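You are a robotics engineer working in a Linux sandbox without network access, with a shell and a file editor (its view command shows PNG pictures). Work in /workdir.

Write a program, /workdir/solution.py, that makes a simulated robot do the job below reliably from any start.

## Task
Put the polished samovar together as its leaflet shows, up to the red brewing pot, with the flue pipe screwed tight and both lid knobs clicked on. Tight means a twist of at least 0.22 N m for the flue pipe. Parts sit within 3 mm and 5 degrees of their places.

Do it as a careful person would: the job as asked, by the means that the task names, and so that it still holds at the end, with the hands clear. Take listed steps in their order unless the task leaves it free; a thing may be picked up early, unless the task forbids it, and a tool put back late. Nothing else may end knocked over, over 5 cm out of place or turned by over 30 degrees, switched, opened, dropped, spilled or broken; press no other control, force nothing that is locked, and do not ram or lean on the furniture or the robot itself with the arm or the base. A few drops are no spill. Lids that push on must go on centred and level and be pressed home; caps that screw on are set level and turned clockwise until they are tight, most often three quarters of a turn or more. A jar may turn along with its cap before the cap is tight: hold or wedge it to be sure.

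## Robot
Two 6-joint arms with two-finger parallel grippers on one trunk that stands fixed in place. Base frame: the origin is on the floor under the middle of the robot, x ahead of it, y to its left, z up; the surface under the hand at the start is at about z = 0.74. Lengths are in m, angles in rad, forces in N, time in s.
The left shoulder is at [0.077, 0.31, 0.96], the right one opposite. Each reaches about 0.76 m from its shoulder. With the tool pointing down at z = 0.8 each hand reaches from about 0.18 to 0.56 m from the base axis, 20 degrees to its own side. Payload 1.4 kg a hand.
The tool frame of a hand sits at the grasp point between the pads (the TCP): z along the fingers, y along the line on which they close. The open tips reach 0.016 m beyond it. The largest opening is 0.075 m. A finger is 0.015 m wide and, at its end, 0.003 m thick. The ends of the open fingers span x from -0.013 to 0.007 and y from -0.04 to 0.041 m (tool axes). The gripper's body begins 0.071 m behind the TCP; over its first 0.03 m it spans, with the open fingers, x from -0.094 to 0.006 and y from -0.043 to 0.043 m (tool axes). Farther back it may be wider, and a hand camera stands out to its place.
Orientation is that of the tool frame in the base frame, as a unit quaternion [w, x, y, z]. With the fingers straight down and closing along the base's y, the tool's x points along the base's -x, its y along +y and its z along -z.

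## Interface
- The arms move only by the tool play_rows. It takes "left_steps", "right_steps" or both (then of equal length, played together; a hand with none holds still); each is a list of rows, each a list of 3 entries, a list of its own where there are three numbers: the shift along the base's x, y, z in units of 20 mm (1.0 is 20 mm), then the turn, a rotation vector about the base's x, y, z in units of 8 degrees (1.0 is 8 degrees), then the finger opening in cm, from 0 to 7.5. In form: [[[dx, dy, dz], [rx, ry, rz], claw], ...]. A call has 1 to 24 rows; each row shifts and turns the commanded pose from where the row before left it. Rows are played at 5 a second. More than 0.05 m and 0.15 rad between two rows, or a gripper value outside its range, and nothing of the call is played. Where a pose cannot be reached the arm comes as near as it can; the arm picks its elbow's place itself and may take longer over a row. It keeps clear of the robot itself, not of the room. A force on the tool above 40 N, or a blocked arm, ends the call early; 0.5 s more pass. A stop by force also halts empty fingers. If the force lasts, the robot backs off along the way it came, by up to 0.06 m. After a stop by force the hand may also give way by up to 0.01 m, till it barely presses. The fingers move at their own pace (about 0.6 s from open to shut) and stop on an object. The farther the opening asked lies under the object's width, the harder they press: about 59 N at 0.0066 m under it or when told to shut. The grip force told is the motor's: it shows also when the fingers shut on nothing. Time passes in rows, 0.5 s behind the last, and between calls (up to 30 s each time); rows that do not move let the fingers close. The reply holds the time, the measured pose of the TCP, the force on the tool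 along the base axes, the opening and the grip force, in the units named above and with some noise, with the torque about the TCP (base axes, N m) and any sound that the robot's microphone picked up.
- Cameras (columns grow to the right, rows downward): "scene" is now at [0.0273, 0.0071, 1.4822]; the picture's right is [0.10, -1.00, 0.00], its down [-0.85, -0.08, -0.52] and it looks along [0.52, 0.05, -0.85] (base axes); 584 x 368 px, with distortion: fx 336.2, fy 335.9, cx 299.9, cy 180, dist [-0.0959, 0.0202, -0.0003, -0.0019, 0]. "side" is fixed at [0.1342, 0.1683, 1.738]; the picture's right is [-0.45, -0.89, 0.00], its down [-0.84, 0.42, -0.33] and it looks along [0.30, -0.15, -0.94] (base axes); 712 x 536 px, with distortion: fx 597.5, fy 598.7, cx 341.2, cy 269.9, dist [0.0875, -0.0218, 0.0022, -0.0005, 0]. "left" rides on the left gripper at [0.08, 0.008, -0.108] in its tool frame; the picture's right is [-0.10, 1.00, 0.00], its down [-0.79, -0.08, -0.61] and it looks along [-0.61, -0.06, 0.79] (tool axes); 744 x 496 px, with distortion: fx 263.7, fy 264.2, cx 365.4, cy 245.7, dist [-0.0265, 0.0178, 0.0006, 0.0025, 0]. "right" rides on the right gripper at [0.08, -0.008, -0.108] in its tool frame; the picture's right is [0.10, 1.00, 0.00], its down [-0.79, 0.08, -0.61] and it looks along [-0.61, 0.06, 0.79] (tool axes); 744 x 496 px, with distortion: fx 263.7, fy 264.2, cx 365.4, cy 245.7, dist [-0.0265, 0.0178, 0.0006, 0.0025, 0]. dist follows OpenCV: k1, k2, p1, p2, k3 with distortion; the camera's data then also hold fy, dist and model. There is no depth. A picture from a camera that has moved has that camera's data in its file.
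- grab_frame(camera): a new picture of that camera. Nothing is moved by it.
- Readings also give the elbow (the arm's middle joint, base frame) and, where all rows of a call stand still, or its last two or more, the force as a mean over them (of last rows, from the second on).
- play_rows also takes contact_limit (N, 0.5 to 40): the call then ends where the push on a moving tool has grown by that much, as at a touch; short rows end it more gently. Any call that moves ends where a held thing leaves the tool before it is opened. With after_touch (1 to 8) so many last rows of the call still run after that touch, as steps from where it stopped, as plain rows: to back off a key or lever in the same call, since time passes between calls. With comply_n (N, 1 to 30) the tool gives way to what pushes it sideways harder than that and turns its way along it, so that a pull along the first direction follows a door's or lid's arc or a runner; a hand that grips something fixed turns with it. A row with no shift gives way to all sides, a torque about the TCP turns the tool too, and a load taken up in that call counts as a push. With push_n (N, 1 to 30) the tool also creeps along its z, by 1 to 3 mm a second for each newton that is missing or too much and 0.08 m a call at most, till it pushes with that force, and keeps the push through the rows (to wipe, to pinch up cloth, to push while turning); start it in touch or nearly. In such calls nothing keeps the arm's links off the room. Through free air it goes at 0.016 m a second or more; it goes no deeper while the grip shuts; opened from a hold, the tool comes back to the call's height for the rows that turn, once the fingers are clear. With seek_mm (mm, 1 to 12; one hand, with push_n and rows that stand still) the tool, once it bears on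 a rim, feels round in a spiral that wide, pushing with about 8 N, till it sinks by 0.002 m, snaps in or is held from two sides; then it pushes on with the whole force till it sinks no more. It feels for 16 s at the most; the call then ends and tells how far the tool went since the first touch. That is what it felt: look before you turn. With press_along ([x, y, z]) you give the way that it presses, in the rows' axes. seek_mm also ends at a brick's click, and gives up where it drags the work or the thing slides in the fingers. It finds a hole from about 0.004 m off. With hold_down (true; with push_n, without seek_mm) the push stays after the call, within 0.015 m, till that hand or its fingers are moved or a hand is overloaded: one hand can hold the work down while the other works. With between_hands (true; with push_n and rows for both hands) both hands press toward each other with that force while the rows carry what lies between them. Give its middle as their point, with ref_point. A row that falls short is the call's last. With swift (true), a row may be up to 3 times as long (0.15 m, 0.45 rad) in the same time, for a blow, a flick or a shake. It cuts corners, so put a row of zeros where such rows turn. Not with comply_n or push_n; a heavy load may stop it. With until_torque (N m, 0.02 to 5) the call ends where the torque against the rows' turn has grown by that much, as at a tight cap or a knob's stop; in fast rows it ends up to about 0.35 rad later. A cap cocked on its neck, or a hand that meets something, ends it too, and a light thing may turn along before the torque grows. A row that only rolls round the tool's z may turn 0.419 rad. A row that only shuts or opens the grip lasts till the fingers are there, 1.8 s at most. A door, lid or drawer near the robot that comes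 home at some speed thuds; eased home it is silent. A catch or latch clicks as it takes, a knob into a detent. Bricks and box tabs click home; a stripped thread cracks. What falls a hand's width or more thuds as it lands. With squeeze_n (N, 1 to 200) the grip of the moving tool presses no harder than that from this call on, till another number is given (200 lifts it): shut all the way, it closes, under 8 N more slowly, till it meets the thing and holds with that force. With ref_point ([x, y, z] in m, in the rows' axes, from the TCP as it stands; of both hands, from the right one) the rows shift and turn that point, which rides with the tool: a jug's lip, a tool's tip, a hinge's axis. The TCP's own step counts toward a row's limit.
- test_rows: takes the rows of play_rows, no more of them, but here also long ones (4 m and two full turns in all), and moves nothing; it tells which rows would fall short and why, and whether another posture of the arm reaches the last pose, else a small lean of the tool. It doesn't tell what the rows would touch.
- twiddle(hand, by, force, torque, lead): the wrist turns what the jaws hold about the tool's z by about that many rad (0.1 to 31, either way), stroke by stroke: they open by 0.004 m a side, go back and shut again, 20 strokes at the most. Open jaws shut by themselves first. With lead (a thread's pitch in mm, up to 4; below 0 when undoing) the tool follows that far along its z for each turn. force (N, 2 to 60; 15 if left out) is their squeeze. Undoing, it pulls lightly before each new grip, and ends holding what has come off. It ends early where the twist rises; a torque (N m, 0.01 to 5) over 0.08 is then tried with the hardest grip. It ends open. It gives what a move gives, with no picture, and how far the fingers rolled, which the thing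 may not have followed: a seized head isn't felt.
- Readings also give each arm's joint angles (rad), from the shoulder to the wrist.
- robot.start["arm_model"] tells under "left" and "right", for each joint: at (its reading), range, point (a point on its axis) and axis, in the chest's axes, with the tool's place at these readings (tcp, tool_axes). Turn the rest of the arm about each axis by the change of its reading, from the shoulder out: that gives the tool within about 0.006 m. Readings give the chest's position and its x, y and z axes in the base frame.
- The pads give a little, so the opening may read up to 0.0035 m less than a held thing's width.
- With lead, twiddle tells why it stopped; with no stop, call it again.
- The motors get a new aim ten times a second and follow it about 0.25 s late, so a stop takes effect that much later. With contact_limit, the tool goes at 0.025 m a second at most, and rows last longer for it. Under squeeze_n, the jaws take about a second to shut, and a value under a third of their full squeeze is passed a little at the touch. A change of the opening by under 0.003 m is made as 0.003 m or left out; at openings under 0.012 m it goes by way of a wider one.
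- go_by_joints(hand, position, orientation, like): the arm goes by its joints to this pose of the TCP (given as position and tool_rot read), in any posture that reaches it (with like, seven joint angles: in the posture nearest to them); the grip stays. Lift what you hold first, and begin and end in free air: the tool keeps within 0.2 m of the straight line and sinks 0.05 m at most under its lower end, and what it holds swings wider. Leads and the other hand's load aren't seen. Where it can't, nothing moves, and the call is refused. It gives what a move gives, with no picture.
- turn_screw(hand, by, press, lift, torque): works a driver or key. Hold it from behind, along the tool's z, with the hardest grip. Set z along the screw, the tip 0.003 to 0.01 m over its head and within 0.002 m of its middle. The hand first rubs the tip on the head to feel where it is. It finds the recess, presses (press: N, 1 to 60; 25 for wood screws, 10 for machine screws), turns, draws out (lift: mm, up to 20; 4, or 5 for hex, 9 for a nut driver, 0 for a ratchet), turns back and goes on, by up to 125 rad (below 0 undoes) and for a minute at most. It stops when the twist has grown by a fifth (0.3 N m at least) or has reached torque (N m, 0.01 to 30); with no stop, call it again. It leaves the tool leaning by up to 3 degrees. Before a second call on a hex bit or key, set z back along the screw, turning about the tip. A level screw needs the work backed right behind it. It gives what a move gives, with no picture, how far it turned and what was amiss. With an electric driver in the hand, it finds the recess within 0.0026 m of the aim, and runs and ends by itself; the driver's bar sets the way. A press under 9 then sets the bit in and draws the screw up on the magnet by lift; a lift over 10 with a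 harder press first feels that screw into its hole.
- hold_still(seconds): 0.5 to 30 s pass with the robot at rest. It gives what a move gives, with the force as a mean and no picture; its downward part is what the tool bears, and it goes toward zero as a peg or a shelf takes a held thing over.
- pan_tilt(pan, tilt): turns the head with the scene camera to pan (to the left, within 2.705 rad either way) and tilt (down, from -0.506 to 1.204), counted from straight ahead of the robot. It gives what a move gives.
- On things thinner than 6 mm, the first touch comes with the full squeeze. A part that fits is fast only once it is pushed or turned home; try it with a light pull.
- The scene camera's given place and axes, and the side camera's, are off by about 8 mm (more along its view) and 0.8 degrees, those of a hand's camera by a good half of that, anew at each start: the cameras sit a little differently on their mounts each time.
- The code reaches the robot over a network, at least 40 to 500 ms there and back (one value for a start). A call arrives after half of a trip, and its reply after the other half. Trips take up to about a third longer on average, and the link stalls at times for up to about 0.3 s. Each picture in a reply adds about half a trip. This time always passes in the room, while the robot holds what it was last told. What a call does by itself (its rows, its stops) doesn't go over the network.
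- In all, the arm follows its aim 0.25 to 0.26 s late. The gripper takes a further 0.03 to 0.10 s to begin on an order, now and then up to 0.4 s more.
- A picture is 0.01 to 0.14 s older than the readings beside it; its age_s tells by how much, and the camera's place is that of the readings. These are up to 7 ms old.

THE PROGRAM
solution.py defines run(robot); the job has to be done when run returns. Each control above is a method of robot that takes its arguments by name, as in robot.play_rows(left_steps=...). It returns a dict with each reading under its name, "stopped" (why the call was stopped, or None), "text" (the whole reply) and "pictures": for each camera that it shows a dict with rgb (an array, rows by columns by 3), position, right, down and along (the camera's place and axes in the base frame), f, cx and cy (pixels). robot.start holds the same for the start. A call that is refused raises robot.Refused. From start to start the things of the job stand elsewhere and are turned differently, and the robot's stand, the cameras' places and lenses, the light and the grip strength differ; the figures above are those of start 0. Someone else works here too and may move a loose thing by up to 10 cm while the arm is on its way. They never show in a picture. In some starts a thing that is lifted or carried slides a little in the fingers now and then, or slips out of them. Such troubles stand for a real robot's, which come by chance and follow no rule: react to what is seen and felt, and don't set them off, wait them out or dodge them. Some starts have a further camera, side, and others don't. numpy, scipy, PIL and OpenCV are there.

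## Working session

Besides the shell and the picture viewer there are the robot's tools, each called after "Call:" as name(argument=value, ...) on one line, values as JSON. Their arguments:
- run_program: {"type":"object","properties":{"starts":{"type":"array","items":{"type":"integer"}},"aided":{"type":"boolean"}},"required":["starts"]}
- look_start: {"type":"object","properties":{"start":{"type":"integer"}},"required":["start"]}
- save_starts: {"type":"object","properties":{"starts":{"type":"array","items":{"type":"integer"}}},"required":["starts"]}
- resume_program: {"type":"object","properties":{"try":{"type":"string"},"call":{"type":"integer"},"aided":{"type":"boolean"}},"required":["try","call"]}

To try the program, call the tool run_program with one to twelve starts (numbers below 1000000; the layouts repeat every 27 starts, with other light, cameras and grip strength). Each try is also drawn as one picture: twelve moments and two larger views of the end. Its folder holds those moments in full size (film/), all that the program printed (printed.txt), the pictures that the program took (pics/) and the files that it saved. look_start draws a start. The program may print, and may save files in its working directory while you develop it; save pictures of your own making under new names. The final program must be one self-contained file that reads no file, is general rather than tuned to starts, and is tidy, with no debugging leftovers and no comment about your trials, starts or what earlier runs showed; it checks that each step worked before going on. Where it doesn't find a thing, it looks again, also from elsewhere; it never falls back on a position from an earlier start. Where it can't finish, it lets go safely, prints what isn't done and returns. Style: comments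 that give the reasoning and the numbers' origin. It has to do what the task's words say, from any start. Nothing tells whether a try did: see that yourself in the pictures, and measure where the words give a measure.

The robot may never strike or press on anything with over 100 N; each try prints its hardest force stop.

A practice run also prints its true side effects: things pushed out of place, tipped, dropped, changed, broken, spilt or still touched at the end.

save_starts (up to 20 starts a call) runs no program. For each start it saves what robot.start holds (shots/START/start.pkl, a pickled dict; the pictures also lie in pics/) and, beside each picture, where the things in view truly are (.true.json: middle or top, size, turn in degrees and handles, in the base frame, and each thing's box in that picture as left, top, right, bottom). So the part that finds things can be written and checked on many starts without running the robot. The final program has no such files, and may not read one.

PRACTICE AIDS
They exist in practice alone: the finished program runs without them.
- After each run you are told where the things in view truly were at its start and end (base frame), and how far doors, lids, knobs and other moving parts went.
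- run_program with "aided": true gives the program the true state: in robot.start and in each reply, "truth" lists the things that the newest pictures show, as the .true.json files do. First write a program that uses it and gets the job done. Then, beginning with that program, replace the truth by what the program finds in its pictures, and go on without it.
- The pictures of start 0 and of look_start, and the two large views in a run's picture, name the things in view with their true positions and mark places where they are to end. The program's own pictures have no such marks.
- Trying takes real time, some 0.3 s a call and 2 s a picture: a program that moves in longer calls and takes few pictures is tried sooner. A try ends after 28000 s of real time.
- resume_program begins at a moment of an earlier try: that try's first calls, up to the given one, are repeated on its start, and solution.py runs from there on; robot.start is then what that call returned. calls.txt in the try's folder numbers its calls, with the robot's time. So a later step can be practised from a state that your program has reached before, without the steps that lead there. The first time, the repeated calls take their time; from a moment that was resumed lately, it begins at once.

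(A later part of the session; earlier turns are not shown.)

```bash
cd /workdir && cat src/g_motion.py src/c_arm.py
```

```text
# ----------------------------------------------------------------------------
# Moving an arm
# ----------------------------------------------------------------------------

class Setback(Exception):
    """A step has not worked; it may be tried again."""


class Arm(Linkage):
    # The joints are springs (N m / rad), and friction holds them this far (rad) behind their command.
    STIFFNESS = np.array([80, 80, 80, 10, 10, 10])
    FRICTION = np.array([0.007, 0.015, 0.008, 0.005, 0.005, 0.005])

    def __init__(self, robot, world, side):
        super().__init__(world, side, robot.start)
        world.arms.append(self)
        self.robot, self.reply = robot, robot.start
        self.command, self.sent = self.q, forward(side, self.q)
        self.lag = np.array([self.FRICTION, -self.FRICTION])  # as learnt, for each way of turning
        self.opening = 75 * MM
        self.held = self.grip = None
        self.balked = []  # the tool's poses at setbacks

    def mirrored(self, posture):
        """A posture of the left arm, as this arm takes it."""
        return posture * [SIDES[self.side], 1, 1, 1, SIDES[self.side], SIDES[self.side]]

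    def take_in(self, reply):
        self.reply = reply
        self.world.heard += str(reply.get("heard") or "")
        for arm in self.world.arms:
            arm.read(reply)

    def send(self, postures):
        """Commands these postures, one a row."""
        for first in range(0, len(postures), 24):
            rows = []
            for self.command in postures[first:first + 24]:
                # The robot rounds each row, so they are rounded here and the rest is carried on.
                T = forward(self.side, self.command)
                shift = (T - self.sent)[:3, 3].round(4)
                turn = vector_of(T[:3, :3] @ self.sent[:3, :3].T).round(3)
                self.sent = pose(rot_of(turn) @ self.sent[:3, :3], self.sent[:3, 3] + shift)
                rows.append([(shift / 0.02).tolist(), (turn / (8 * DEG)).tolist(),
                             float(np.clip(100 * self.opening, 0, 7.5))])
            try:
                self.take_in(self.robot.play_rows(**{self.side + "_steps": rows}))
                why = self.reply["stopped"] or "short by" in self.reply["text"] and f"the {self.side} hand falls short"
            except self.robot.Refused as refusal:
                why = str(refusal)
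            if why:
                self.resume()
                raise Setback(why)
            if self.has_dropped():
                raise Setback(f"{self.held} has slipped out")

    def has_dropped(self):
        """The fingers may have caught it again by its tip, but that hold would not last."""
        return self.held and self.width < 0.75 * self.grip.width - 2 * MM

    def resume(self):
        """Rows are relative, so after a stop the command is made a known pose again."""
        self.command = self.q + self.yield_to(self.q)
        self.sent = forward(self.side, self.command)
        x, y, z, w = Rotation.from_matrix(self.sent[:3, :3]).as_quat().tolist()
        try:
            self.take_in(self.robot.go_by_joints(
                hand=self.side, position=self.sent[:3, 3].tolist(), orientation=[w, x, y, z],
                like=self.reply[self.side + "_joint angles"]))
        except self.robot.Refused:
            pass  # the stop has left the command near the tool, and the lag that is learnt takes up the rest

    def yield_to(self, q, push=0.0):
        """How far the joints give way under the load, and when it is pressed down with `push` N."""
        frames = self.frames_at(q)
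        up, wrench = frames[-1][2, :3], np.zeros(6)
        if self.held:
            for force, spot in ((9.81 * self.load, self.held.shape.centre), (-push, np.zeros(3))):
                wrench += force * np.r_[up, np.cross(apply(self.held.local, spot), up)]
        return jacobian(frames).T @ wrench / self.STIFFNESS

    def follow(self, postures, pace, push=0.0, learn=False):
        """Goes through the postures at `pace` m a row, leading each joint by its friction."""
        way = np.vstack([self.q, postures])
        turning = np.clip(np.diff(way, axis=0) / 1.5e-3, -1, 1)
        aims = [q + self.yield_to(q, push) + self.lag[0] * (1 + t) / 2 + self.lag[1] * (1 - t) / 2
                for q, t in zip(way[1:], turning)]
        aims = np.clip(aims, JOINT_LOW - [0, 0, 0.1, 0, 0, 0], JOINT_HIGH)
        self.send(paced(self.side, np.vstack([self.command, aims]), pace))
        if learn:
            self.lag += 0.5 * np.clip(way[-1] - self.q, -0.015, 0.015) * [turning[-1] == 1, turning[-1] == -1]
            self.lag = np.clip(self.lag, -0.04, 0.04)

    def line(self, A, B):
        """Postures along the straight way of the tool from A to B."""
        shift, turn = (B - A)[:3, 3], vector_of(B[:3, :3] @ A[:3, :3].T)
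        shares = np.linspace(0, 1, int(max(length(shift) / 0.015, length(turn) / 0.1)) + 2)[1:]
        return [self.posture(pose(rot_of(s * turn) @ A[:3, :3], A[:3, 3] + s * shift)) for s in shares]

    def glide(self, T, pace=8 * MM, **options):
        """Moves the tool straight to T."""
        postures = self.line(self.pose(), T)
        if slack(postures[-1]) < -0.03:
            raise Setback("the hand cannot reach there")
        self.follow(postures, pace, **options)

    def settle(self, T, within):
        """Moves the tool straight to T in free air, and again till it is there, asking a little less each time."""
        spot, lag = self.held.local[:, 3] if self.held else [0, 0, 0, 1], self.lag.copy()
        for tolerance in within + np.array([0, 0, 0.2, 0.5, 0.8, 1.1, 1.5, 2, 2, 2, 2]) * MM:
            self.glide(T, learn=True)
            if length((T - self.pose()) @ spot * [1, 1, 0.35, 0]) < tolerance:
                return
        self.lag = lag  # a hand that is blocked learns nothing about friction
        raise Setback(f"the {self.side} hand does not get to its place")

    def set_opening(self, opening, step=75 * MM):
        """Moves the fingers, by `step` at a time."""
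        for self.opening in np.linspace(self.opening, opening, int(abs(opening - self.opening) / step) + 2)[1:]:
            self.send([self.command])

    def bear_down(self, push):
        """Rests the held thing where it is, and presses on it with `push` N."""
        self.follow([self.q], 5 * MM, push=9.81 * self.load + push)


def refined(postures, step):
    return np.vstack([postures[:1]] + [np.linspace(a, b, int(np.abs(b - a).max() / step) + 2)[1:]
                                       for a, b in zip(postures, postures[1:])])


def paced(side, postures, pace):
    """One posture a row, along straight lines in joint space."""
    fine = refined(postures, 0.04)
    tools = [forward(side, q) for q in fine]
    steps = np.array([change_between(A, B) for A, B in zip(tools, tools[1:])])
    rows = np.r_[0, np.maximum(length(steps[:, :3]) / pace, length(steps[:, 3:]) / 0.105).cumsum()]
    # Start and stop gently; the fastest row is then 1.3 times the mean, still under 0.15 rad.
    share = np.linspace(0, 1, int(rows[-1]) + 2)[1:]
    marks = rows[-1] * (share - 0.3 * np.sin(2 * np.pi * share) / (2 * np.pi))
    return np.column_stack([np.interp(marks, rows, joint) for joint in fine.T])


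# ----------------------------------------------------------------------------
# The arms' geometry (from robot.start["arm_model"], with all joints at zero)
# ----------------------------------------------------------------------------

SIDES = {"left": 1, "right": -1}
UPPER_ARM, FOREARM, WRIST = 0.264, np.array([-0.06, 0, 0.245]), 0.074
TOOL = np.array([0.044, 0, 0.1663])  # from where the last two axes cross to the TCP
LINKS = [0.02 * EX, UPPER_ARM * EZ, FOREARM, WRIST * EZ, 0 * EZ, TOOL]
JOINTS = [(rot_z, 2), (rot_y, 1), (rot_y, 1), (rot_y, 1), (rot_x, 0), (rot_z, 2)]
# The first joint is kept to the front, the second off the trunk, and the elbow short of
# straight (0.24), where it would flip.
JOINT_LOW = np.array([-1.75, -0.75, 0.50, -1.536, -1.536, -2.059])
JOINT_HIGH = np.array([1.75, 1.62, 2.75, 1.536, 1.536, 2.059])
DOWN = np.diag([-1.0, 1.0, -1.0])


def shoulder(side):
    return np.array([0.06, 0.3 * SIDES[side], 0.96])


def joints_read(side, reply):
    """The six moving joints, with the same signs for both arms."""
    j, s = reply[side + "_joint angles"], -SIDES[side]
    return np.array([s * j[0], j[1], j[3], j[4], s * (j[5] - np.pi / 2), s * j[6]])


def chain(side, q):
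    """The frames behind the six joints, then the tool's."""
    rot, at, frames = np.eye(3), shoulder(side), []
    for (turn, _), angle, link in zip(JOINTS, q, LINKS):
        rot = rot @ turn(angle)
        frames.append(pose(rot, at))
        at = at + rot @ link
    return frames + [pose(rot, at)]


def forward(side, q):
    return chain(side, q)[-1]


def jacobian(frames):
    """Change of the tool, in its own axes, for each rad of each joint."""
    axes = np.array([T[:3, k] for T, (_, k) in zip(frames, JOINTS)])
    levers = frames[-1][:3, 3] - np.array(frames)[:-1, :3, 3]
    rot = frames[-1][:3, :3]
    return np.hstack([np.cross(axes, levers) @ rot, axes @ rot]).T


def joints_for(side, T):
    """The elbow-up posture that puts the tool at T; out of range where there is none."""
    x, y, z = T[:3, 3] - T[:3, :3] @ TOOL - shoulder(side)
    heading = np.arctan2(y, x)
    rot = rot_z(-heading) @ T[:3, :3]
    pitch = (np.arctan2(rot[0, 2], rot[2, 2]) + 1) % (2 * np.pi) - 1
    out, up = np.hypot(x, y) - 0.02 - WRIST * np.sin(pitch), z - WRIST * np.cos(pitch)
    fore = np.hypot(FOREARM[0], FOREARM[2])
    cos = (out * out + up * up - UPPER_ARM ** 2 - fore ** 2) / (2 * UPPER_ARM * fore)
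    bend = np.arccos(max(cos, -1)) if cos < 1 else 1 - cos
    lift = np.arctan2(out, up) - np.arctan2(fore * np.sin(bend), UPPER_ARM + fore * np.cos(bend))
    elbow = bend - np.arctan2(FOREARM[0], FOREARM[2])
    return np.array([heading, lift, elbow, pitch - lift - elbow,
                     np.arctan2(-rot[1, 2], np.hypot(rot[1, 0], rot[1, 1])),
                     np.arctan2(rot[1, 0], rot[1, 1])])


def slack(q):
    """How far the nearest joint is from the end of its range, or the elbow from folding the hand onto the upper arm."""
    return min((q - JOINT_LOW).min(), (JOINT_HIGH - q).min(), 2.8 - q[2] - q[3] / 2)


def gravity_torques(frames, load):
    """N m on each joint from rough link masses, and from `load` kg at the TCP."""
    at = np.array(frames)[:, :3, 3]
    weights = [(1, 1.2, (at[1] + at[2]) / 2), (2, 1.0, (at[2] + at[3]) / 2), (3, 0.8, at[4]),
               (5, 0.9, apply(frames[6], [-0.044, 0, -0.11])), (5, load, at[6])]
    torques = np.zeros(6)
    for link, kg, centre in weights:
        for j in range(1, link + 1):
            axis, lever = frames[j][:3, JOINTS[j][1]], centre - at[j]
            torques[j] += 9.81 * kg * (lever[0] * axis[1] - lever[1] * axis[0])
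    return torques


def _finger(sign):
    """A finger in the tool's frame (mm), with its pad at y = 0; measured in the hand cameras."""
    def level(z, front, back, inner, outer):
        return [(x, sign * y, z) for x in (front, back) for y in (inner, outer)]
    tip, bend, root = (level(15.4, 6.4, -5, 0, 3), level(-6.2, 6.4, -23.4, 0.2, 6.3),
                       level(-40, 7.2, -55.3, 2.8, 17.7))
    base = [Hull(HAND, level(-39, 8, -56, 2, 19) + level(-52, 9, -94, 2, 24) + level(-62, 9, -94, 2, 24))]
    slide = box(HAND, (-14, 9), (-48, 24), (-71, -55)) if sign > 0 else box(HAND, (-94, -74), (-24, 48), (-71, -55))
    return Shape(Hull(HAND, tip + bend), Hull(HAND, bend + root), rough=base + [slide])


FINGERS = {sign: _finger(sign) for sign in (-1, 1)}
PALM = Shape(rough=[box(HAND, (-95, 7), (-50, 50), (-87, -64)), rod(HAND, (-44, 0, -87), (-44, 0, -186), 30),
                    box(HAND, (-92, -72), (-22, 22), (-105, -87))])
CAMERA_STALK = Shape(rough=[rod(HAND, (-16, 0, -116), (72, 0, -116), 12), Hull(HAND, [
    (x, y, z) for x, z in ((96.6, -95.2), (63.4, -120.8), (110.6, -113.4), (77.4, -139)) for y in (-22, 22)])])
# The links in their joints' frames, as (joint, from, to, radius) in mm.
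LIMBS = [(0, (0, 0, -60), (20, 0, 0), 55), (1, (0, 0, 0), (0, 0, 264), 50), (2, (0, 0, 0), (-60, 0, 60), 50),
         (2, (-60, 0, 60), (-60, 0, 245), 40), (3, (0, 0, -10), (0, 0, 45), 48), (3, (-80, 0, 74), (-35, 0, 74), 38)]
LIMB_SHAPES = [(j, Shape(rough=[rod(HAND, a - 0.6 * r * unit(np.subtract(b, a)),
                                    b + 0.6 * r * unit(np.subtract(b, a)), r)])) for j, a, b, r in LIMBS]
TRUNK = Shape(box(HAND, (-80, 161), (-415, 415), (805, 890)),
              rough=[box(HAND, (-80, 125), (-400, 400), (740, 805)), rod(HAND, (-40, 0, 890), (-40, 0, 1400), 45)])
```

```bash
cd /workdir && cat src/i_space.py src/k_work.py
```

```text
# ----------------------------------------------------------------------------
# Keeping clear of things, and finding a way between them
# ----------------------------------------------------------------------------

REACH_SLACK = 0.07  # rad kept from the joints' ends, for friction, load and corrections
WAY_CLEARANCE = 20 * MM  # a moving hand trails its command by 10 mm and more
TIGHTEST = 2.6 * MM  # skins that cross have points nearer than this


@functools.cache
def hand_balls(opening):
    """Points on a hand, and a margin for each that grows with its distance from the tips."""
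    points = np.vstack([PALM.skin, CAMERA_STALK.skin]
                       + [shape.skin + sign * opening / 2 * EY for sign, shape in FINGERS.items()])
    points = np.vstack([thinned(points[(low < points[:, 2]) & (points[:, 2] <= high)], cell * MM)
                        for low, high, cell in ((-0.008, 1, 4), (-0.04, -0.008, 9), (-1, -0.04, 17))])
    return np.column_stack([points, np.minimum(0.07 * (0.0154 - points[:, 2]), 6 * MM)])


@functools.cache
def limb_balls():
    return [(joint, np.column_stack([np.linspace(a, b, int(length(np.subtract(b, a)) / 25) + 2)]) * MM, r * MM)
            for joint, a, b, r in LIMBS if joint > 1]


def swollen(placed, by):
    """Clouds of points round the placed shapes, `by` m farther out."""
    return [apply(T, shape.coarse_skin) + by * way for shape, T in placed for way in np.vstack([np.eye(3), -np.eye(3)])]


class Space:
    """What one arm has to keep clear of, as a cloud of points."""

    def __init__(self, arm, but=(), also=(), other_arm=True):
        self.arm = arm
        clouds = [apply(arm.world.trunk.pose(), TRUNK.skin), *also]
        clouds += [thing.skin() for thing in arm.world.things if thing.found and thing not in but and thing is not arm.held]
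        for other in arm.world.arms:
            if other_arm and other is not arm:
                clouds += swollen(other.shapes(), 20 * MM)  # the robot stops well before its arms meet
        self.tree = cKDTree(np.vstack(clouds + arm.world.clutter), balanced_tree=False, compact_nodes=False)

    def gaps(self, q, opening, within, load=None):
        """Clearance of each point of the arm, and of the thing `load` in its hand, up to `within`."""
        frames, hand = self.arm.frames_at(q), hand_balls(round(opening, 3))
        groups = [(apply(frames[-1], hand[:, :3]), hand[:, 3])]
        groups += [(apply(frames[joint], points), radius) for joint, points, radius in limb_balls()]
        if load:
            groups.append((apply(frames[-1] @ load.local, load.shape.coarse_skin), 0))
        gaps = [np.minimum(self.tree.query(points, distance_upper_bound=within + np.max(margin))[0],
                           points[:, 2] - TABLE_Z + 1 * MM) - margin for points, margin in groups]
        return np.minimum(np.concatenate(gaps), within)

    def gap(self, q):
        arm = self.arm
        return self.gaps(q, arm.width if arm.held else arm.opening, 40 * MM, arm.held).min()

    def detours(self, ends):
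        """Postures to try on the way: first some above its two ends, then ever wilder mixes of those."""
        arm, known = self.arm, list(ends)
        # Higher up, the hand may have to draw back, or to lean back about what it holds.
        for up, (back, lean), q in itertools.product((0.04, 0.1, 0.18), ((0, 0), (0.07, 0), (0.03, 0.45)), ends):
            T, (out, across, _) = arm.frames_at(q)[-1], rot_z(q[0]).T
            pivot = pose(at=(T @ arm.held.local if arm.held else T)[:3, 3])
            above = arm.posture(shifted(pivot, up * EZ - back * out) @ pose(rot_of(-lean * across)) @ inverse(pivot) @ T)
            if slack(above) > REACH_SLACK:
                known.append(above)
                yield above
        dice = np.random.default_rng(0)
        for wildness in np.linspace(0.1, 0.5, 400):
            one, other = dice.choice(known, 2)
            q = dice.normal(one + (other - one) * dice.random(6).round(), wildness)
            if slack(q := np.clip(q, JOINT_LOW + REACH_SLACK, JOINT_HIGH - REACH_SLACK)) > REACH_SLACK / 2:
                yield q

    def way_to(self, goal):
        """Postures that lead the arm to `goal`, if any. A tree of clear legs grows from each end till they meet."""
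        ends = [self.arm.q, goal]
        # The ends lie near things, so less room is asked for there.
        at_ends = np.array([min(gap, 0.6 * gap) - 1.5 * MM for gap in map(self.gap, ends)])

        def toward(start, end):
            """The last clear posture on the straight way from `start` to `end`."""
            whole, done, last = sweep(end - start), 0, start
            while done < whole:
                q = start + (end - start) * done / whole
                need = min(clearance, *(at_ends + 0.08 * sweep(ends - q)))
                if (spare := self.gap(q) - need) < 0:
                    return last
                done, last = done + spare + max(need, 6 * MM), q
            return end

        def nearest(tree, q):
            return min(tree, key=lambda way: sweep(way[-1] - q))

        for clearance in (WAY_CLEARANCE, WAY_CLEARANCE / 3):
            trees = [[end] for end in ends[:1]], [[end] for end in ends[1:]]
            for aim, k in itertools.product([goal, *self.detours(ends)], (0, 1)):
                branch = nearest(trees[k], aim)
                if sweep((q := toward(branch[-1], aim)) - branch[-1]) < 10 * MM and q is not goal:
                    continue
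                trees[k].append(branch := branch + [q])
                other = nearest(trees[1 - k], q)
                if toward(q, other[-1]) is other[-1]:
                    rest, way = (branch + other[::-1])[::1 - 2 * k], []
                    while len(rest) > 1:  # leaves out the corners that can be cut
                        rest = rest[next(i for i in range(len(rest) - 1, 0, -1)
                                         if i == 1 or toward(rest[0], rest[i]) is rest[i]):]
                        way.append(rest[0])
                    return way


def sweep(change):
    """About how far (m) the farthest point of an arm moves when its joints change by so much."""
    return length(change * [0.55, 0.55, 0.4, 0.3, 0.22, 0.16])


# ----------------------------------------------------------------------------
# Choosing the hand and the grip for a move
# ----------------------------------------------------------------------------

HOVER = 40 * MM  # from this far above a hand takes its first look


def way_in(tool):
    """The fingers come from as nearly above as they can without sweeping sideways."""
    return unit(EZ - tool[2, 1] * tool[:3, 1])


def workable(tool):
    """The fingers point downward, and close along a line that is not too steep."""
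    return tool[2, 2] < 0 and abs(tool[2, 1]) < 0.55


def effort(space, tool, opening, rise):
    """How awkward it is to work with the tool at this pose, and to rise from it."""
    low = space.arm.posture(tool)
    if slack(low) < REACH_SLACK:
        return np.inf
    high = space.arm.posture(shifted(tool, rise * way_in(tool)))
    if slack(high) < REACH_SLACK:
        return np.inf
    gaps = space.gaps(low, opening, 20 * MM)
    for q in (high, (low + high) / 2):
        if gaps.min() > TIGHTEST:
            gaps = np.minimum(gaps, space.gaps(q, opening, 20 * MM))
    if gaps.min() <= TIGHTEST:
        return np.inf
    # The robot may refuse to go within 10 mm of its trunk, and it judges that by the motors' readings.
    by_trunk = TRUNK.distance(apply(forward(space.arm.side, low), PALM.coarse_skin), 20 * MM).min()
    # A nearly straight elbow magnifies the motors' jitter; a leaning hand sees less well and
    # meets the part askew.
    return (np.square(1 - gaps / (20 * MM)).sum() / 25 + 3 * ramp(min(low[2], high[2]), 1.3, 0.6) ** 2
            + ramp(min(slack(low), slack(high)), 0.4, REACH_SLACK) + 0.1 * low[5] ** 2
            + 2 * (1 + tool[2, 2]) + 6 * abs(tool[2, 1]) + 12 * ramp(by_trunk, 20 * MM, 0)
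            + sum(2 * (length(change_between(T, tool) / spread(80, 25)) < 1) for T in space.arm.balked))


@dataclasses.dataclass
class Move:
    cost: float = np.inf
    arm: Arm = None
    grip: Grip = None
    tool: np.ndarray = None  # in the thing's frame
    goal: np.ndarray = None

    def __bool__(self):
        return self.arm is not None


class Planner:
    """Weighs the ways of moving one thing."""

    def __init__(self, thing, but=(), also=()):
        self.thing = thing
        self.spaces = {arm: Space(arm, [thing, *but], also, other_arm=False) for arm in thing.world.arms}
        self.efforts = {}

    def effort(self, arm, tool, opening, rise):
        key = arm, (tool + 1e-7).round(4).tobytes(), opening, rise
        if key not in self.efforts:
            self.efforts[key] = effort(self.spaces[arm], tool, opening, rise)
        return self.efforts[key]

    def picks(self, start=None, grips=None):
        """The ways of picking the thing up from the pose `start`, or from where it is, best first."""
        if start is None:
            start, arm = self.thing.pose(), self.thing.parent
            if arm in self.spaces:
                return [Move(0, arm, arm.grip, inverse(self.thing.local))] if not grips or arm.grip in grips else []
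        picks = [Move(grip.cost + self.effort(arm, T, grip.opening, HOVER), arm, grip, tool)
                 for grip in grips or self.thing.kind.grips for tool, T in zip(grip.tools, start @ grip.askew @ grip.tools)
                 if workable(T) for arm in self.spaces]
        return sorted((pick for pick in picks if pick.cost < np.inf), key=lambda pick: pick.cost)

    def pick_cost(self, start=None):
        return min((pick.cost for pick in self.picks(start)), default=np.inf)

    def best(self, picks, goals, rise=HOVER):
        """The easiest move that begins with one of `picks` and ends at one of the poses `goals`."""
        best = Move()
        for pick, goal in itertools.product(picks, goals):
            if pick.cost > best.cost - 0.05:
                break
            if workable(T := goal @ pick.tool):
                cost = pick.cost + self.effort(pick.arm, T, pick.grip.opening, rise)
                if cost < best.cost:
                    best = dataclasses.replace(pick, cost=cost, goal=goal)
        return best


# ----------------------------------------------------------------------------
# Choosing where a hand's camera looks from
# ----------------------------------------------------------------------------

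STANCES = [(abs(lean - 10) / 120 + (roll / 130) ** 2, rot_y(-lean * DEG) @ DOWN @ rot_z(roll * DEG))
           for lean in (-15, 10, 35, 60) for roll in range(-100, 101, 25)]


def viewpoint(arms, thing, T, slant, unlike=(), blocking=(), lowest=0):
    """The arm and the tool's pose that best show `thing` at T: from `slant` rad off its axis, and from another
    side than the cameras at the places `unlike`. The arm keeps off the placed shapes `blocking` and above `lowest`."""
    middle, options = apply(T, thing.shape.centre), []
    costs, rots = map(np.array, zip(*STANCES))
    for azimuth, elevation in itertools.product(range(0, 360, 18), (24, 36, 50, 66)):
        way = rot_z(azimuth * DEG) @ rot_y(-elevation * DEG) @ EX
        cost = (((np.arccos(abs(way @ T[:3, 2])) - slant) / (22 * DEG)) ** 2
                + sum(4 * max(way @ unit(place - middle), 0) ** 2 for place in unlike))
        for arm, distance in itertools.product(arms, (0.19, 0.24, 0.3, 0.37)):
            eye = middle + (distance + 0.4 * thing.shape.radius) * way
            facing = rot_z(bearing(eye - shoulder(arm.side))) @ rots
            right, down, ahead = (-way @ facing @ arm.mount[:3, :3]).T
            # The lower part of the picture shows the hand itself.
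            for k in np.flatnonzero((np.abs(right) < 0.9 * ahead) & (np.abs(down + 0.2 * ahead) < 0.42 * ahead)):
                options.append((cost + distance / 0.1 + costs[k], arm, facing[k], eye))

    marks = apply(T, thing.shape.coarse_skin[::len(thing.shape.coarse_skin) // 50 + 1])
    placed = [(other.shape, other.pose()) for other in thing.world.things if other.found and other is not thing]
    placed += [(TRUNK, thing.world.trunk.pose()), *blocking]
    clouds = [apply(T, thing.shape.skin), *swollen(blocking, 10 * MM)]
    spaces = {arm: Space(arm, also=clouds, other_arm=False) for arm in arms}
    best = np.inf, None, None
    for cost, arm, rot, eye in sorted(options, key=lambda option: option[0]):
        if cost > best[0] - 0.3:
            break
        q = arm.posture(tool := pose(rot, eye - rot @ arm.mount[:3, 3]))
        if slack(q) > REACH_SLACK and tool[2, 3] > lowest and spaces[arm].gaps(q, arm.opening, 36 * MM).min() > 35 * MM:
            hidden = cast(eye, unit(marks - eye), placed + arm.shapes(q, stalk=False))[0] < length(marks - eye) - 3 * MM
            seen = apply(inverse(tool @ arm.mount), marks)
            cut_off = (np.abs(seen[:, :2]) > seen[:, 2:] * [1.25, 0.83]).any()  # a little inside the picture's edges
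            cost += 5 * hidden.mean() + 3 * cut_off + ramp(q[2], 1.1, 0.6)
            best = min(best, (cost, arm, tool), key=lambda option: option[0])
    return best[1:]


# ----------------------------------------------------------------------------
# Picking and placing
# ----------------------------------------------------------------------------

PARKED = np.array([1.3, -0.1, 1.75, 1.2, 0, 0])  # out to the side, clear of the table and of the head's view
OVERLOOK = np.array([-0.5, 0.1, 1.6, 1.2, 0, 0])  # high over the middle of the table


def clearing(tool, thing):
    """How far the tool has to rise for its fingertips to be just above the thing."""
    return (thing.skin() @ way_in(tool)).max() - (apply(tool, TIP_CORNERS) @ way_in(tool)).min() + 6 * MM


class Hands:
    def __init__(self, robot):
        self.robot, self.world = robot, World()
        self.arms = [Arm(robot, self.world, side) for side in SIDES]
        self.eyes = Eyes(robot, self.world)
        self.busy = []  # the arm at work, and the other if it is watching

    def other(self, arm):
        return next(each for each in self.arms if each is not arm)

    def missing(self):
        return [thing for thing in self.world.things if not thing.found]

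    def expect_all(self):
        for thing in self.missing():
            raise Setback(f"{thing} has been moved")

    def go(self, arm, posture):
        if slack(posture) < 0 or not (way := Space(arm).way_to(posture)):
            raise Setback(f"the {arm.side} arm finds no way")
        arm.follow(way, 25 * MM if arm.held else 35 * MM)

    def park(self, arm):
        if np.abs(arm.q - arm.mirrored(PARKED)).max() > 0.15:
            self.go(arm, arm.mirrored(PARKED))

    def travel(self, arm, T):
        self.park(self.other(arm))
        self.busy = [arm]
        self.go(arm, arm.posture(T))

    def watch(self, thing, T, tools):
        """One camera is unsure of distance. So the other hand looks at `thing`, at T, from another side,
        where it is out of the way of a hand that works at the poses `tools`."""
        arm, other = self.busy[0], self.other(self.busy[0])
        blocking = [item for tool in tools for item in arm.shapes(arm.posture(tool))]
        _, view = viewpoint([other], thing, T, 55 * DEG, [arm.camera.pose()[:3, 3]], blocking)
        if view is not None and (way := Space(other).way_to(other.posture(view))):
            other.follow(way, 35 * MM)
            self.busy = [arm, other]

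    def grasp(self, thing, move):
        arm, grip = move.arm, move.grip

        def tool(height):
            T = thing.pose() @ grip.askew @ move.tool
            return shifted(T, height * way_in(T))

        # The fingers take their new opening at once, so they must have room for that where they are.
        space = Space(arm)
        if min(space.gaps(arm.q, each, 6 * MM).min() for each in np.linspace(arm.opening, grip.opening, 6)) < 5 * MM:
            self.park(arm)
        arm.grip, arm.opening, clear = grip, grip.opening, clearing(tool(0), thing)
        self.travel(arm, tool(max(HOVER, clear)))
        self.world.loosen(thing, spread((0.7, 0.7, 0), (0, 0, 1)), pose(at=thing.middle()))
        self.eyes.take_stock(self.eyes.picture(arm), within=0.33)
        self.expect_all()
        for _ in range(3):
            arm.settle(tool(clear), within=1.2 * MM)
            self.eyes.check([arm], thing)
            if length((tool(clear) - arm.pose())[:2, 3]) < 2 * MM:
                break
        arm.settle(tool(0), within=1 * MM)
        arm.set_opening(max(grip.width - 10 * MM, 0), step=8 * MM)
        if abs(arm.width + 1 * MM - grip.width) > 3 * MM:
            thing.call_in_doubt()
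            raise Setback(f"the fingers have not got hold of {thing}")
        self.take_hold(arm, thing)
        thing.local = thing.local @ grip.askew

    def pick(self, thing, move):
        """Takes `thing`, unless it is in the hand already, and lifts it clear."""
        arm, under = move.arm, thing.parent
        if arm.held is thing:
            return
        self.grasp(thing, move)
        low = arm.pose()
        self.rise(arm, HOVER)
        _, quality = self.eyes.look([arm], thing)
        # If it looks wrong again and again, that is rather a matter of the light.
        if quality is not None and quality < FITS - 0.06 * thing.put_back:
            thing.put_back += 1
            thing.call_in_doubt()
            arm.glide(low, pace=4 * MM)
            self.leave(arm, under)
            raise Setback(f"{thing} has shifted in the fingers")

    def take_hold(self, arm, thing):
        self.world.attach(thing, arm)
        self.world.loosen(thing, spread((0.4, 1.5, 0.4), (2.5, 1, 2.5)), arm.pose() @ pose(at=PAD))
        arm.held, arm.load, arm.opening = thing, thing.kind.kg, 0

    def let_go(self, arm, parent):
        thing = arm.held
        self.world.attach(thing, parent)
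        self.world.loosen(thing, spread(1, 2))
        arm.held, arm.load = None, 0.0
        arm.follow([arm.q], 5 * MM)  # without the load the arm would spring up
        arm.opening = arm.width
        arm.set_opening(arm.grip.opening, step=15 * MM)

    def rise(self, arm, by):
        """Lifts the hand, as far as it has room."""
        for share in (1, 0.85, 0.7, 0.4):
            T = shifted(arm.pose(), share * by * way_in(arm.pose()))
            if slack(arm.posture(T)) > 0.02:
                return arm.glide(T)

    def leave(self, arm, under=None, fast=False):
        """Lets go of the held thing, draws back, and sees that it has stayed, unless it is `fast`."""
        thing = arm.held
        self.let_go(arm, under)
        if under:
            self.world.loosen(under.root(), spread((0.5, 0.5, 0), (0, 0, 0.5)))
        else:
            self.rests(thing)
        self.rise(arm, max(HOVER, clearing(arm.pose(), thing) + 6 * MM))
        (self.eyes.look if fast else self.eyes.check)(self.busy, thing, under)

    def rests(self, thing):
        """Takes it as known that `thing` rests on the table."""
        level = pose(at=thing.middle())
        self.world.loosen(thing, spread((0, 0, 2), (2, 2, 0)), level)
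        self.world.insist(None, thing, thing.kind.at_rest(thing.pose()), spread((999, 999, 0.3), (0.2, 0.2, 999)), level)

    def lower(self, arm, goal, under=None, entry=0.0, proud=0.0):
        """Brings the held thing down to the pose `goal()`, on the part `under` or on the table. It meets
        that part `entry` m above this pose, and comes to rest `proud` m above it."""
        thing = arm.held

        def tool(height, aside=0, steps=0):
            return shifted(turned(goal(), steps), height * EZ + aside) @ inverse(thing.local)

        def miss():
            return (thing.pose() - goal())[:3, 3]

        self.expect_all()
        self.travel(arm, tool(entry + 20 * MM))
        swept = [tool(0, 0, steps) for steps in range(0, TURNS, 2 if arm.grip is PIPE_END else TURNS)]
        self.watch(thing, shifted(goal(), entry * EZ),
                   [arm.pose()] + [T for T in swept + [tool(55 * MM)] if slack(arm.posture(T)) > 0])
        self.eyes.look(self.busy, thing, under)
        self.expect_all()
        for attempt in range(7):
            aside = min(attempt, 1) * 1.3 * MM * rot_z(2.4 * attempt) @ EX
            for _ in range(4):
                arm.settle(tool(entry + 5 * MM, aside), within=0.6 * MM if under else 3 * MM)
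                self.eyes.look(self.busy, thing, under)
                if length((miss() - aside)[:2]) < 0.8 * MM or not under:
                    break
            # The arm is soft, so a step that is blocked presses with a few newtons only.
            height, last = miss()[2], FAR
            while height > proud + 0.8 * MM and last - height > 1.5 * MM:
                arm.glide(tool(max(height - 7 * MM, proud - 1.5 * MM), aside), pace=3 * MM)
                height, last = miss()[2], height
            arm.bear_down(3)
            if miss()[2] > proud + 2 * MM:
                self.world.loosen(thing, spread(1, 1.5))
                pictures, _ = self.eyes.look(self.busy, thing, under)
                if attempt == 1 and under and under.kind in (URN, LID):  # they may have been turned unnoticed
                    Poll(under, spins(85, 6, first=-42)).count(pictures, to_beat=2.5)
            if miss()[2] < proud + (2.5 if under else 8) * MM:
                return
        thing.call_in_doubt()
        raise Setback(f"{thing} does not go in")

    def click_on(self, arm):
        """Presses a knob ever harder till it is heard to snap. Push fits take up to 25 N."""
        for push in range(8, 33, 4):
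            if "snap" not in self.world.heard:
                arm.bear_down(push)
        arm.bear_down(2)
        return "snap" in self.world.heard

    def screw_tight(self, arm, goal, under):
        """Turns the pipe clockwise, stroke by stroke, till its twist is well over the 0.22 N m asked for."""
        pipe, twists = arm.held, [0.07]  # the wrist's own friction, in N m, which the median will tell better

        def rolled(T, angle):
            axis = pose(at=goal()[:3, 3])
            return axis @ pose(rot_z(angle)) @ inverse(axis) @ T

        # Pushing down starts the thread. Once the twist rises, a harder push keeps the foot from
        # turning on the table; if it turns even so, the twist that it keeps up has to do.
        stiff = strained = 0
        for _ in range(30):
            T = arm.pose()
            while slack(arm.posture(T := rolled(T, -0.07 if stiff else -0.3))) > REACH_SLACK:
                T[2, 3] = arm.pose()[2, 3]
                arm.glide(T, push=15 + 2 * strained if stiff else 7)
                twist = arm.reply[arm.side + "_moment"][2]
                twists += [twist] * (twist < 0.2)
                twist -= np.median(twists)
                stiff = 4 if twist > 0.12 else max(stiff - 1, 0)
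                strained += twist > 0.27
                if twist > 0.38 or strained > 5:
                    return arm.bear_down(2)
            self.let_go(arm, under)
            back = [arm.pose()]
            while slack(arm.posture(T := rolled(back[-1], 0.15))) > REACH_SLACK:
                back.append(T)
            arm.follow([arm.posture(T) for T in back], 10 * MM)
            self.world.loosen(under, spread((1, 1, 0), (0, 0, 1)))
            self.eyes.look(self.busy, pipe, under.group()[0])
            turn = bearing(back[-1][:, 0]) - bearing(arm.grip.tools[0][:, 0])
            arm.settle(pose(rot_z(turn), np.r_[goal()[:2, 3], pipe.pose()[2, 3]]) @ arm.grip.tools[0], within=1 * MM)
            arm.set_opening(0)
            self.take_hold(arm, pipe)
        raise Setback("the flue pipe does not get tight")
```

```bash
cd /workdir && cat src/m_job.py
```

```text
# ----------------------------------------------------------------------------
# The job
# ----------------------------------------------------------------------------

class Seat:
    """Where a part belongs (mm), in the frame of the part `on` that centres it. They meet `entry` mm above
    that, and the part stands `proud` till it is fastened."""

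    def __init__(self, kind, on, at, entry, proud=0, rot=np.eye(3), grips=None):
        self.kind, self.on, self.rot, self.grips = kind, on, rot, grips
        self.at, self.entry, self.proud = np.array(at) * MM, entry * MM, proud * MM


SEATS = [  # in the leaflet's order
    Seat(RING, FOOT, (0, 0, 30), 10),
    Seat(URN, FOOT, (0, 0, 47), 18),
    Seat(PIPE, FOOT, (0, 0, 58), 14, proud=8, grips=[PIPE_END]),
    Seat(HANDLE, URN, (81, 0, 89.8), 11, rot=rot_x(np.pi / 2)),
    Seat(HANDLE, URN, (-81, 0, 89.8), 11, rot=rot_x(np.pi / 2)),
    Seat(KEY, URN, (0, -86, 27.2), 19),
    Seat(LID, PIPE, (0, 0, 95), 32),
    Seat(KNOB, LID, (44, 0, 13), 8.5, proud=1.5, grips=KNOB_SIDES),
    Seat(KNOB, LID, (-44, 0, 13), 8.5, proud=1.5, grips=KNOB_SIDES),
    Seat(CROWN, PIPE, (0, 0, 121), 15),
    Seat(POT, CROWN, (0, 0, 22), 7),
    Seat(CAP, POT, (0, 0, 51), 7),
]


class Job(Survey):
    def __init__(self, robot):
        super().__init__(robot)
        self.loose = [thing for thing in self.world.things if thing.kind.kg]
        self.site = None
        self.ghost = []  # clouds of points where the samovar is going to stand

    def on_table(self, margin, nearest):
        """Spots that are `margin` inside the table's edges, and at least `nearest` ahead of the robot."""
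        return GRID[np.all([GRID @ out < edge - margin for out, edge in self.world.table_edges], 0) & (GRID[..., 0] >= nearest)]

    def free_places(self, thing, rests):
        """Poses on the table, tilted by `rests`, in which `thing` has room: a list for each spot, the handiest first."""
        others = [other.skin() for other in self.world.things if other is not thing]
        taken = cKDTree(thinned(np.vstack(others + self.world.clutter + self.ghost)[:, :2], 5 * MM))
        lies = [thing.kind.on_table(pose(rot_x(rest * DEG))) for rest in rests]
        radius = max(length(apply(T, thing.shape.coarse_skin)[:, :2]).max() for T in lies)
        grid = self.on_table(0.7 * radius + 15 * MM, 0.26)
        room = taken.query(grid)[0]
        # An arm works best about 0.33 m from its shoulder.
        reach = np.min([length(grid - shoulder(side)[:2]) for side in SIDES], 0)
        merit = np.where(room > 25 * MM, np.minimum(room, radius + 0.06) - 2 * np.square(reach - 0.33), -FAR)
        while merit.max() > -FAR:
            spot = np.r_[grid[merit.argmax()], 0]
            merit[length(grid - spot[:2]) < 0.05] = -FAR
            poses = [turned(pose(at=spot), steps) @ T for T in lies for steps in range(0, TURNS, 2)]
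            yield [each for each in poses if taken.query(apply(each, thing.shape.coarse_skin)[:, :2])[0].min() > 14 * MM]

    def shift(self, thing, move):
        """Carries out a move that ends on the table."""
        self.pick(thing, move)
        self.lower(move.arm, lambda: move.goal)
        self.leave(move.arm)

    def stopover(self, planner, onward=lambda T: 0, as_it_is=False, above=0):
        """The best move to a free place, or to `above` m over one, counting the cost `onward(pose)` of going on from there."""
        thing, best, spots = planner.thing, Move(), 0
        picks, rests, tilt = planner.picks(), thing.kind.rests, angle_between(thing.pose()[:3, 2], EZ) / DEG
        if abs(tilt - rests[0]) < 20 and thing.parent not in self.arms:
            rests = rests[:1]
        # What lies on its head is laid over as far as a hand can lean, and falls the rest of the way.
        rests = [tilt] if as_it_is else [rest if abs(tilt - rest) < 105 else tilt - 76 for rest in rests if rest < tilt + 105]
        for poses in self.free_places(thing, rests) if picks else ():
            for T in (shifted(each, above * EZ) for each in poses):
                move = planner.best(picks, [T] if T[2, 2] > 0.9 else thing.kind.alike(T))
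                if move.cost < best.cost and (cost := move.cost + onward(move.goal)) < best.cost:
                    best = dataclasses.replace(move, cost=cost)
            spots += bool(best)
            if best.cost < picks[0].cost + 3 * spots:
                break
        return best

    def free_hands(self, but=None):
        for arm in self.arms:
            if arm.held and arm.held is not but:
                self.set_aside(arm.held)

    def holder_places(self):
        """The poses to which the holder may be slid: well within 5 cm and 30 degrees of where it was found."""
        middle = pose(at=self.the(HOLDER).middle())
        return [shifted(middle, 36 * MM * way[:3, 0]) @ pose(rot_z(turn * DEG)) @ inverse(middle) @ self.the(HOLDER).pose()
                for way in spins(360, 30) for turn in (-18, 0, 18)]

    def slide_holder(self, thing):
        """Slides the holder, to bring `thing` on it within reach, or else to clear the way to `thing`."""
        holder, planner = self.the(HOLDER), Planner(thing, but=self.world.things)
        load = [each for each in holder.group() if each is not thing]
        others = [each for each in self.world.things if not each.rides_on(holder)]

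        def start(T):
            return T @ thing.local if thing.parent is holder else thing.pose()

        def met(T):
            return [other for other in others if holder.shape.distance(apply(inverse(T), other.skin()), 12 * MM).min() < 12 * MM]

        def cost(T):
            moved = [apply(T @ inverse(holder.pose()), each.skin()) for each in load]
            return Planner(thing, but=[holder, *self.loose], also=moved).pick_cost(start(T)) + len(met(T))

        places = [T for T in self.holder_places if planner.picks(start(T))
                  and all(other in self.loose and other is not thing for other in met(T))]
        if not places or cost(goal := min(places, key=cost)) == np.inf and thing in others:
            raise Setback(f"no hand can get at {thing}")
        for other in met(goal):
            self.set_aside(other, 1)
        move = self.prepare(holder, [goal])
        self.grasp(holder, move)
        move.arm.glide(goal @ inverse(holder.local), pace=3 * MM)
        self.leave(move.arm)

    def make_way(self, thing, depth):
        """Sets aside a part that keeps the hands from `thing`."""
        near = sorted((other for other in self.loose if other is not thing),
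                      key=lambda other: length(other.middle() - thing.middle()))[:5]
        for group in (group for count in (1, 2) for group in itertools.combinations(near, count)):
            if depth < 2 and Planner(thing, but=group).picks():
                return self.set_aside(group[0], depth + 1)
        if depth or thing.kind is HOLDER:
            raise Setback(f"no hand can get at {thing}")
        self.slide_holder(thing)

    def set_aside(self, thing, depth=0):
        self.free_hands(but=thing)
        for _ in range(2):
            if not Planner(thing).picks():
                self.make_way(thing, depth)
        planner = Planner(thing)
        move = (self.stopover(planner, Planner(thing, also=self.ghost).pick_cost) or self.stopover(planner, as_it_is=True)
                or self.stopover(planner, as_it_is=True, above=12 * MM))  # the fingertips may reach below a small part
        if not move:
            raise Setback(f"there is no room to set {thing} aside")
        self.shift(thing, move)

    def prepare(self, thing, goals, rise=HOVER, grips=None):
        """A move that takes `thing` to one of `goals`, with one of `grips`. If there is none, makes one
        possible: by setting the thing down elsewhere to grip it anew, or by clearing away what is in the way."""
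        def direct(start=None):
            return planner.best(planner.picks(start, grips), goals, rise)

        self.free_hands(but=thing)
        for other in self.loose:
            if thing in self.loose and other is not thing and other.hangs_over(thing) and Planner(other).picks():
                self.set_aside(other, 1)
        for _ in range(4):
            planner = Planner(thing)
            if not planner.picks():
                self.make_way(thing, 0)
            elif move := direct():
                return move
            elif thing not in self.loose:
                break
            elif move := self.stopover(planner, lambda T: direct(T).cost):
                self.shift(thing, move)
            else:
                self.set_aside(thing)
        raise Setback(f"no hand can take {thing} to its place")

    def choose_site(self):
        """The urn's pose over the table: with its tap to the robot, in reach of both arms, and where
        the fewest parts have to make way."""
        def in_the_way(site):
            outline = cKDTree(apply(site, URN.shape.coarse_skin)[:, :2])
            near = [thing for thing in self.loose if thing.kind not in (FOOT, RING, URN)
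                    and outline.query(thing.middle()[:2])[0] < 40 * MM]
            return len({*near, *self.lying_on(site)})

        def nearer_shoulder(point):
            return min(map(shoulder, SIDES), key=lambda each: length(point - each))[:2]

        # The foot's pads lie 46 mm from its middle. To screw the pipe, a hand has to point straight
        # down at z = 0.93, which it can up to 0.42 m from its shoulder.
        spots = self.on_table(56 * MM, 0.32)
        reach = length(spots - nearer_shoulder(self.the(PIPE).middle() + 0.1 * EY))
        costs = np.square((spots - [0.34, 0.03]) / [0.06, 0.07]).sum(1) + 300 * np.maximum(reach - 0.4, 0)
        facing = nearer_shoulder(self.the(HOLDER).middle())
        sites = [(costs[k], pose(rot_z(bearing(facing - spots[k]) + np.pi / 2), (*spots[k], TABLE_Z))) for k in costs.argsort()[:450:3]]
        return min(sites, key=lambda site: site[0] + in_the_way(site[1]))[1]

    def lying_on(self, site):
        return [thing for thing in self.loose if thing.kind is not FOOT
                and length(apply(thing.pose(), thing.shape.coarse_skin)[:, :2] - site[:2, 3]).min() < 74 * MM]

    def place_foot(self):
        foot, self.ghost = self.the(FOOT), []
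        self.free_hands(but=foot)
        self.site = site = self.choose_site()
        self.ghost = [apply(site, kind.shape.skin + height * MM * EZ) for kind, height in ((URN, 47), (POT, 201))]
        for thing in self.lying_on(site):
            self.set_aside(thing)
        self.shift(foot, self.prepare(foot, FOOT.alike(site)))
        self.loose.remove(foot)

    def clear_round_site(self):
        """Sets aside the parts that the hands could hardly get at once the urn stands."""
        for thing in self.loose:
            if thing.kind is not URN and length(thing.middle() - self.the(FOOT).middle()) < 0.2:
                now, later = (Planner(thing, but=self.loose, also=also).picks() for also in ((), self.ghost))
                if now and (len(later) < len(now) / 6 or later[0].cost > now[0].cost + 2):
                    self.set_aside(thing)

    def stand_ready(self, thing, seat):
        """Stands `thing` upright where a hand can take it to its seat with the grip that this needs."""
        def ready(start=None):
            return planner.best(planner.picks(start, seat.grips), thing.kind.alike(self.pose_of(seat)), seat.entry + 20 * MM)

        for _ in range(3):
            planner = Planner(thing)
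            if ready():
                return
            good = (poses for poses in self.free_places(thing, [0]) if poses and ready(poses[0]))
            self.shift(thing, self.prepare(thing, sum(itertools.islice(good, 3), [])))
            self.examine(thing)
        raise Setback(f"{thing} does not stay upright")

    def pose_of(self, seat):
        """The urn is turned to suit the foot's six pads, and every later part to suit the urn."""
        yaw = bearing(self.the(URN).pose()[:, 0])
        if seat.kind in (RING, URN):
            yaw = bearing(self.site[:, 0])
            yaw += wrap(bearing(self.the(FOOT).pose()[:, 0]) - yaw, np.pi / 3)
        at = apply(self.the(seat.on).pose(), seat.at)
        if seat.kind in (POT, CAP):  # half way back to the samovar's axis, or errors would add up along the stack
            at[:2] = (at + self.the(PIPE).middle())[:2] / 2
        return pose(rot_z(yaw) @ seat.rot, at)

    def nearest_fit(self, thing, seat):
        return min(thing.kind.alike(self.pose_of(seat)), key=lambda T: length(change_between(T, thing.pose())))

    def sits(self, thing, seat):
        """Whether it is well within the 3 mm and 5 degrees asked for."""
        off = change_between(self.nearest_fit(thing, seat), thing.pose())
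        # These are centred and level once they are down, though a gleaming rim may make them look tilted.
        if thing.kind in (RING, CROWN, CAP) and off[2] < 0.4 * MM:
            return length(off[:3]) < 4.5 * MM
        turn = off[3:5] if thing.kind.fold == TURNS else off[3:]
        return length(off[:3]) < 2.4 * MM and length(turn) < 3.7 * DEG

    def bring(self, thing, seat):
        """Puts `thing` into its seat, and keeps hold of it."""
        kind, self.world.heard = thing.kind, ""
        if kind is URN:
            self.clear_round_site()
        if kind is PIPE:
            self.stand_ready(thing, seat)
        turns = kind.alike(pose())
        if kind is KEY and not any(pick.grip in KEY_BOW for pick in Planner(thing, but=self.loose).picks()):
            turns = spins(360, 15)  # it has fallen over: it goes in at any angle, and is turned at the next attempt
        move = self.prepare(thing, self.pose_of(seat) @ turns, seat.entry + 20 * MM, seat.grips)
        turn = min(turns, key=lambda T: np.abs(self.pose_of(seat) @ T - move.goal).sum())
        self.pick(thing, move)
        self.lower(move.arm, lambda: self.pose_of(seat) @ turn, self.the(seat.on), seat.entry, seat.proud)
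        thing.seat = seat

    def fit(self, seat):
        under = self.the(seat.on)
        thing = min((thing for thing in self.loose if thing.kind is seat.kind),
                    key=lambda thing: (thing.parent not in self.arms, length(thing.middle() - self.pose_of(seat)[:3, 3])))
        if not thing.seat:
            self.bring(thing, seat)
        elif picks := Planner(thing).picks(grips=seat.grips):
            self.grasp(thing, picks[0])
        else:
            raise Setback(f"no hand can get at {thing} in its seat")
        arm, fast = thing.parent, thing.kind is PIPE
        if thing.kind is PIPE:
            self.screw_tight(arm, lambda: self.pose_of(seat), under)
            # The last turn may have taken the foot along, with the urn or without it.
            self.world.loosen(under, spread((6, 6, 0), 0))
            self.world.loosen(self.the(URN), spread(0, (0, 0, 8)))
            Poll(under, spins(115, 6, first=-66)).count([self.eyes.picture(each) for each in self.busy])
        if thing.kind is KNOB:
            fast = self.click_on(arm)
        self.leave(arm, under, fast)
        if not fast and not self.sits(thing, seat):
            thing.seat = None
            raise Setback(f"{thing} does not sit right")
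        # Now its seat tells its height and tilt better than the pictures do.
        self.world.loosen(thing, spread(0.7, 1))
        self.world.insist(under, thing, self.nearest_fit(thing, seat),
                          spread((0.4 if fast else 1.5,) * 2 + (0.3,), (0.3, 0.3, 999)), pose(at=thing.middle()))
        self.loose.remove(thing)

    def look_in_seat(self, seat, picture, thing):
        """A part that is not on the table may have fallen into its seat."""
        if seat and not thing.found and thing.kind is seat.kind:
            under, before = self.the(seat.on), self.world.state()
            self.world.reset(thing, under, inverse(under.pose()) @ shifted(self.pose_of(seat), seat.proud / 2 * EZ), spread(3, 5))
            if not Poll(thing, thing.mix_ups()).count([picture]):
                return self.world.restore(before)
            thing.set_found(True)
            thing.seat = seat if seat.proud else None

    def back_off(self):
        """Gets the hand clear after a setback. It keeps what it carries, but lifts nothing that may be fastened."""
        for arm in self.busy[:1]:
            arm.balked.append(arm.pose())
            with contextlib.suppress(Setback):
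                arm.send([arm.command])  # fingers that are empty now shut
            if arm.has_dropped():
                arm.held.set_found(False)
                self.let_go(arm, None)
            elif arm.held and (arm.held.seat or arm.held.kind is HOLDER):
                self.let_go(arm, arm.held.seat and self.the(arm.held.seat.on))
            elif not arm.held and arm.grip:
                arm.set_opening(arm.grip.opening)
            with contextlib.suppress(Setback):
                self.park(self.other(arm))
            if arm.pose()[2, 3] < 1.03:
                self.rise(arm, 60 * MM)

    def persist(self, seat=None):
        """Does one step of the leaflet, as often as it takes. The first step, without a seat, is the foot's."""
        for attempt in range(8):
            try:
                if attempt:
                    self.back_off()
                if attempt or seat:
                    self.eyes.glance()
                if self.missing():
                    self.find_all(functools.partial(self.look_in_seat, seat))
                for thing in sorted(self.loose, key=lambda thing: thing.middle()[1]):
                    if not thing.examined:
                        if thing.parent in self.arms:
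                            self.set_aside(thing)
                        self.examine(thing)
                return self.fit(seat) if seat else self.place_foot()
            except Setback as setback:
                print(f"Trying again: {setback}")
        raise Stuck("too many setbacks")

    def withdraw(self):
        """Sets down what is held, and parks the arms."""
        self.ghost = []
        for attempt in range(5):
            with contextlib.suppress(Setback):
                if attempt or self.loose:
                    self.back_off()
                self.free_hands()
                for arm in self.busy[::-1] + self.arms:
                    self.park(arm)
                return


def run(robot):
    job = Job(robot)
    try:
        for seat in [None, *SEATS]:
            job.persist(seat)
    except Exception as reason:  # whatever has gone wrong, the hands still have to let go safely
        print(f"Giving up: {reason}. Not fitted: {', '.join(map(str, job.loose))}.")
    job.withdraw()
```

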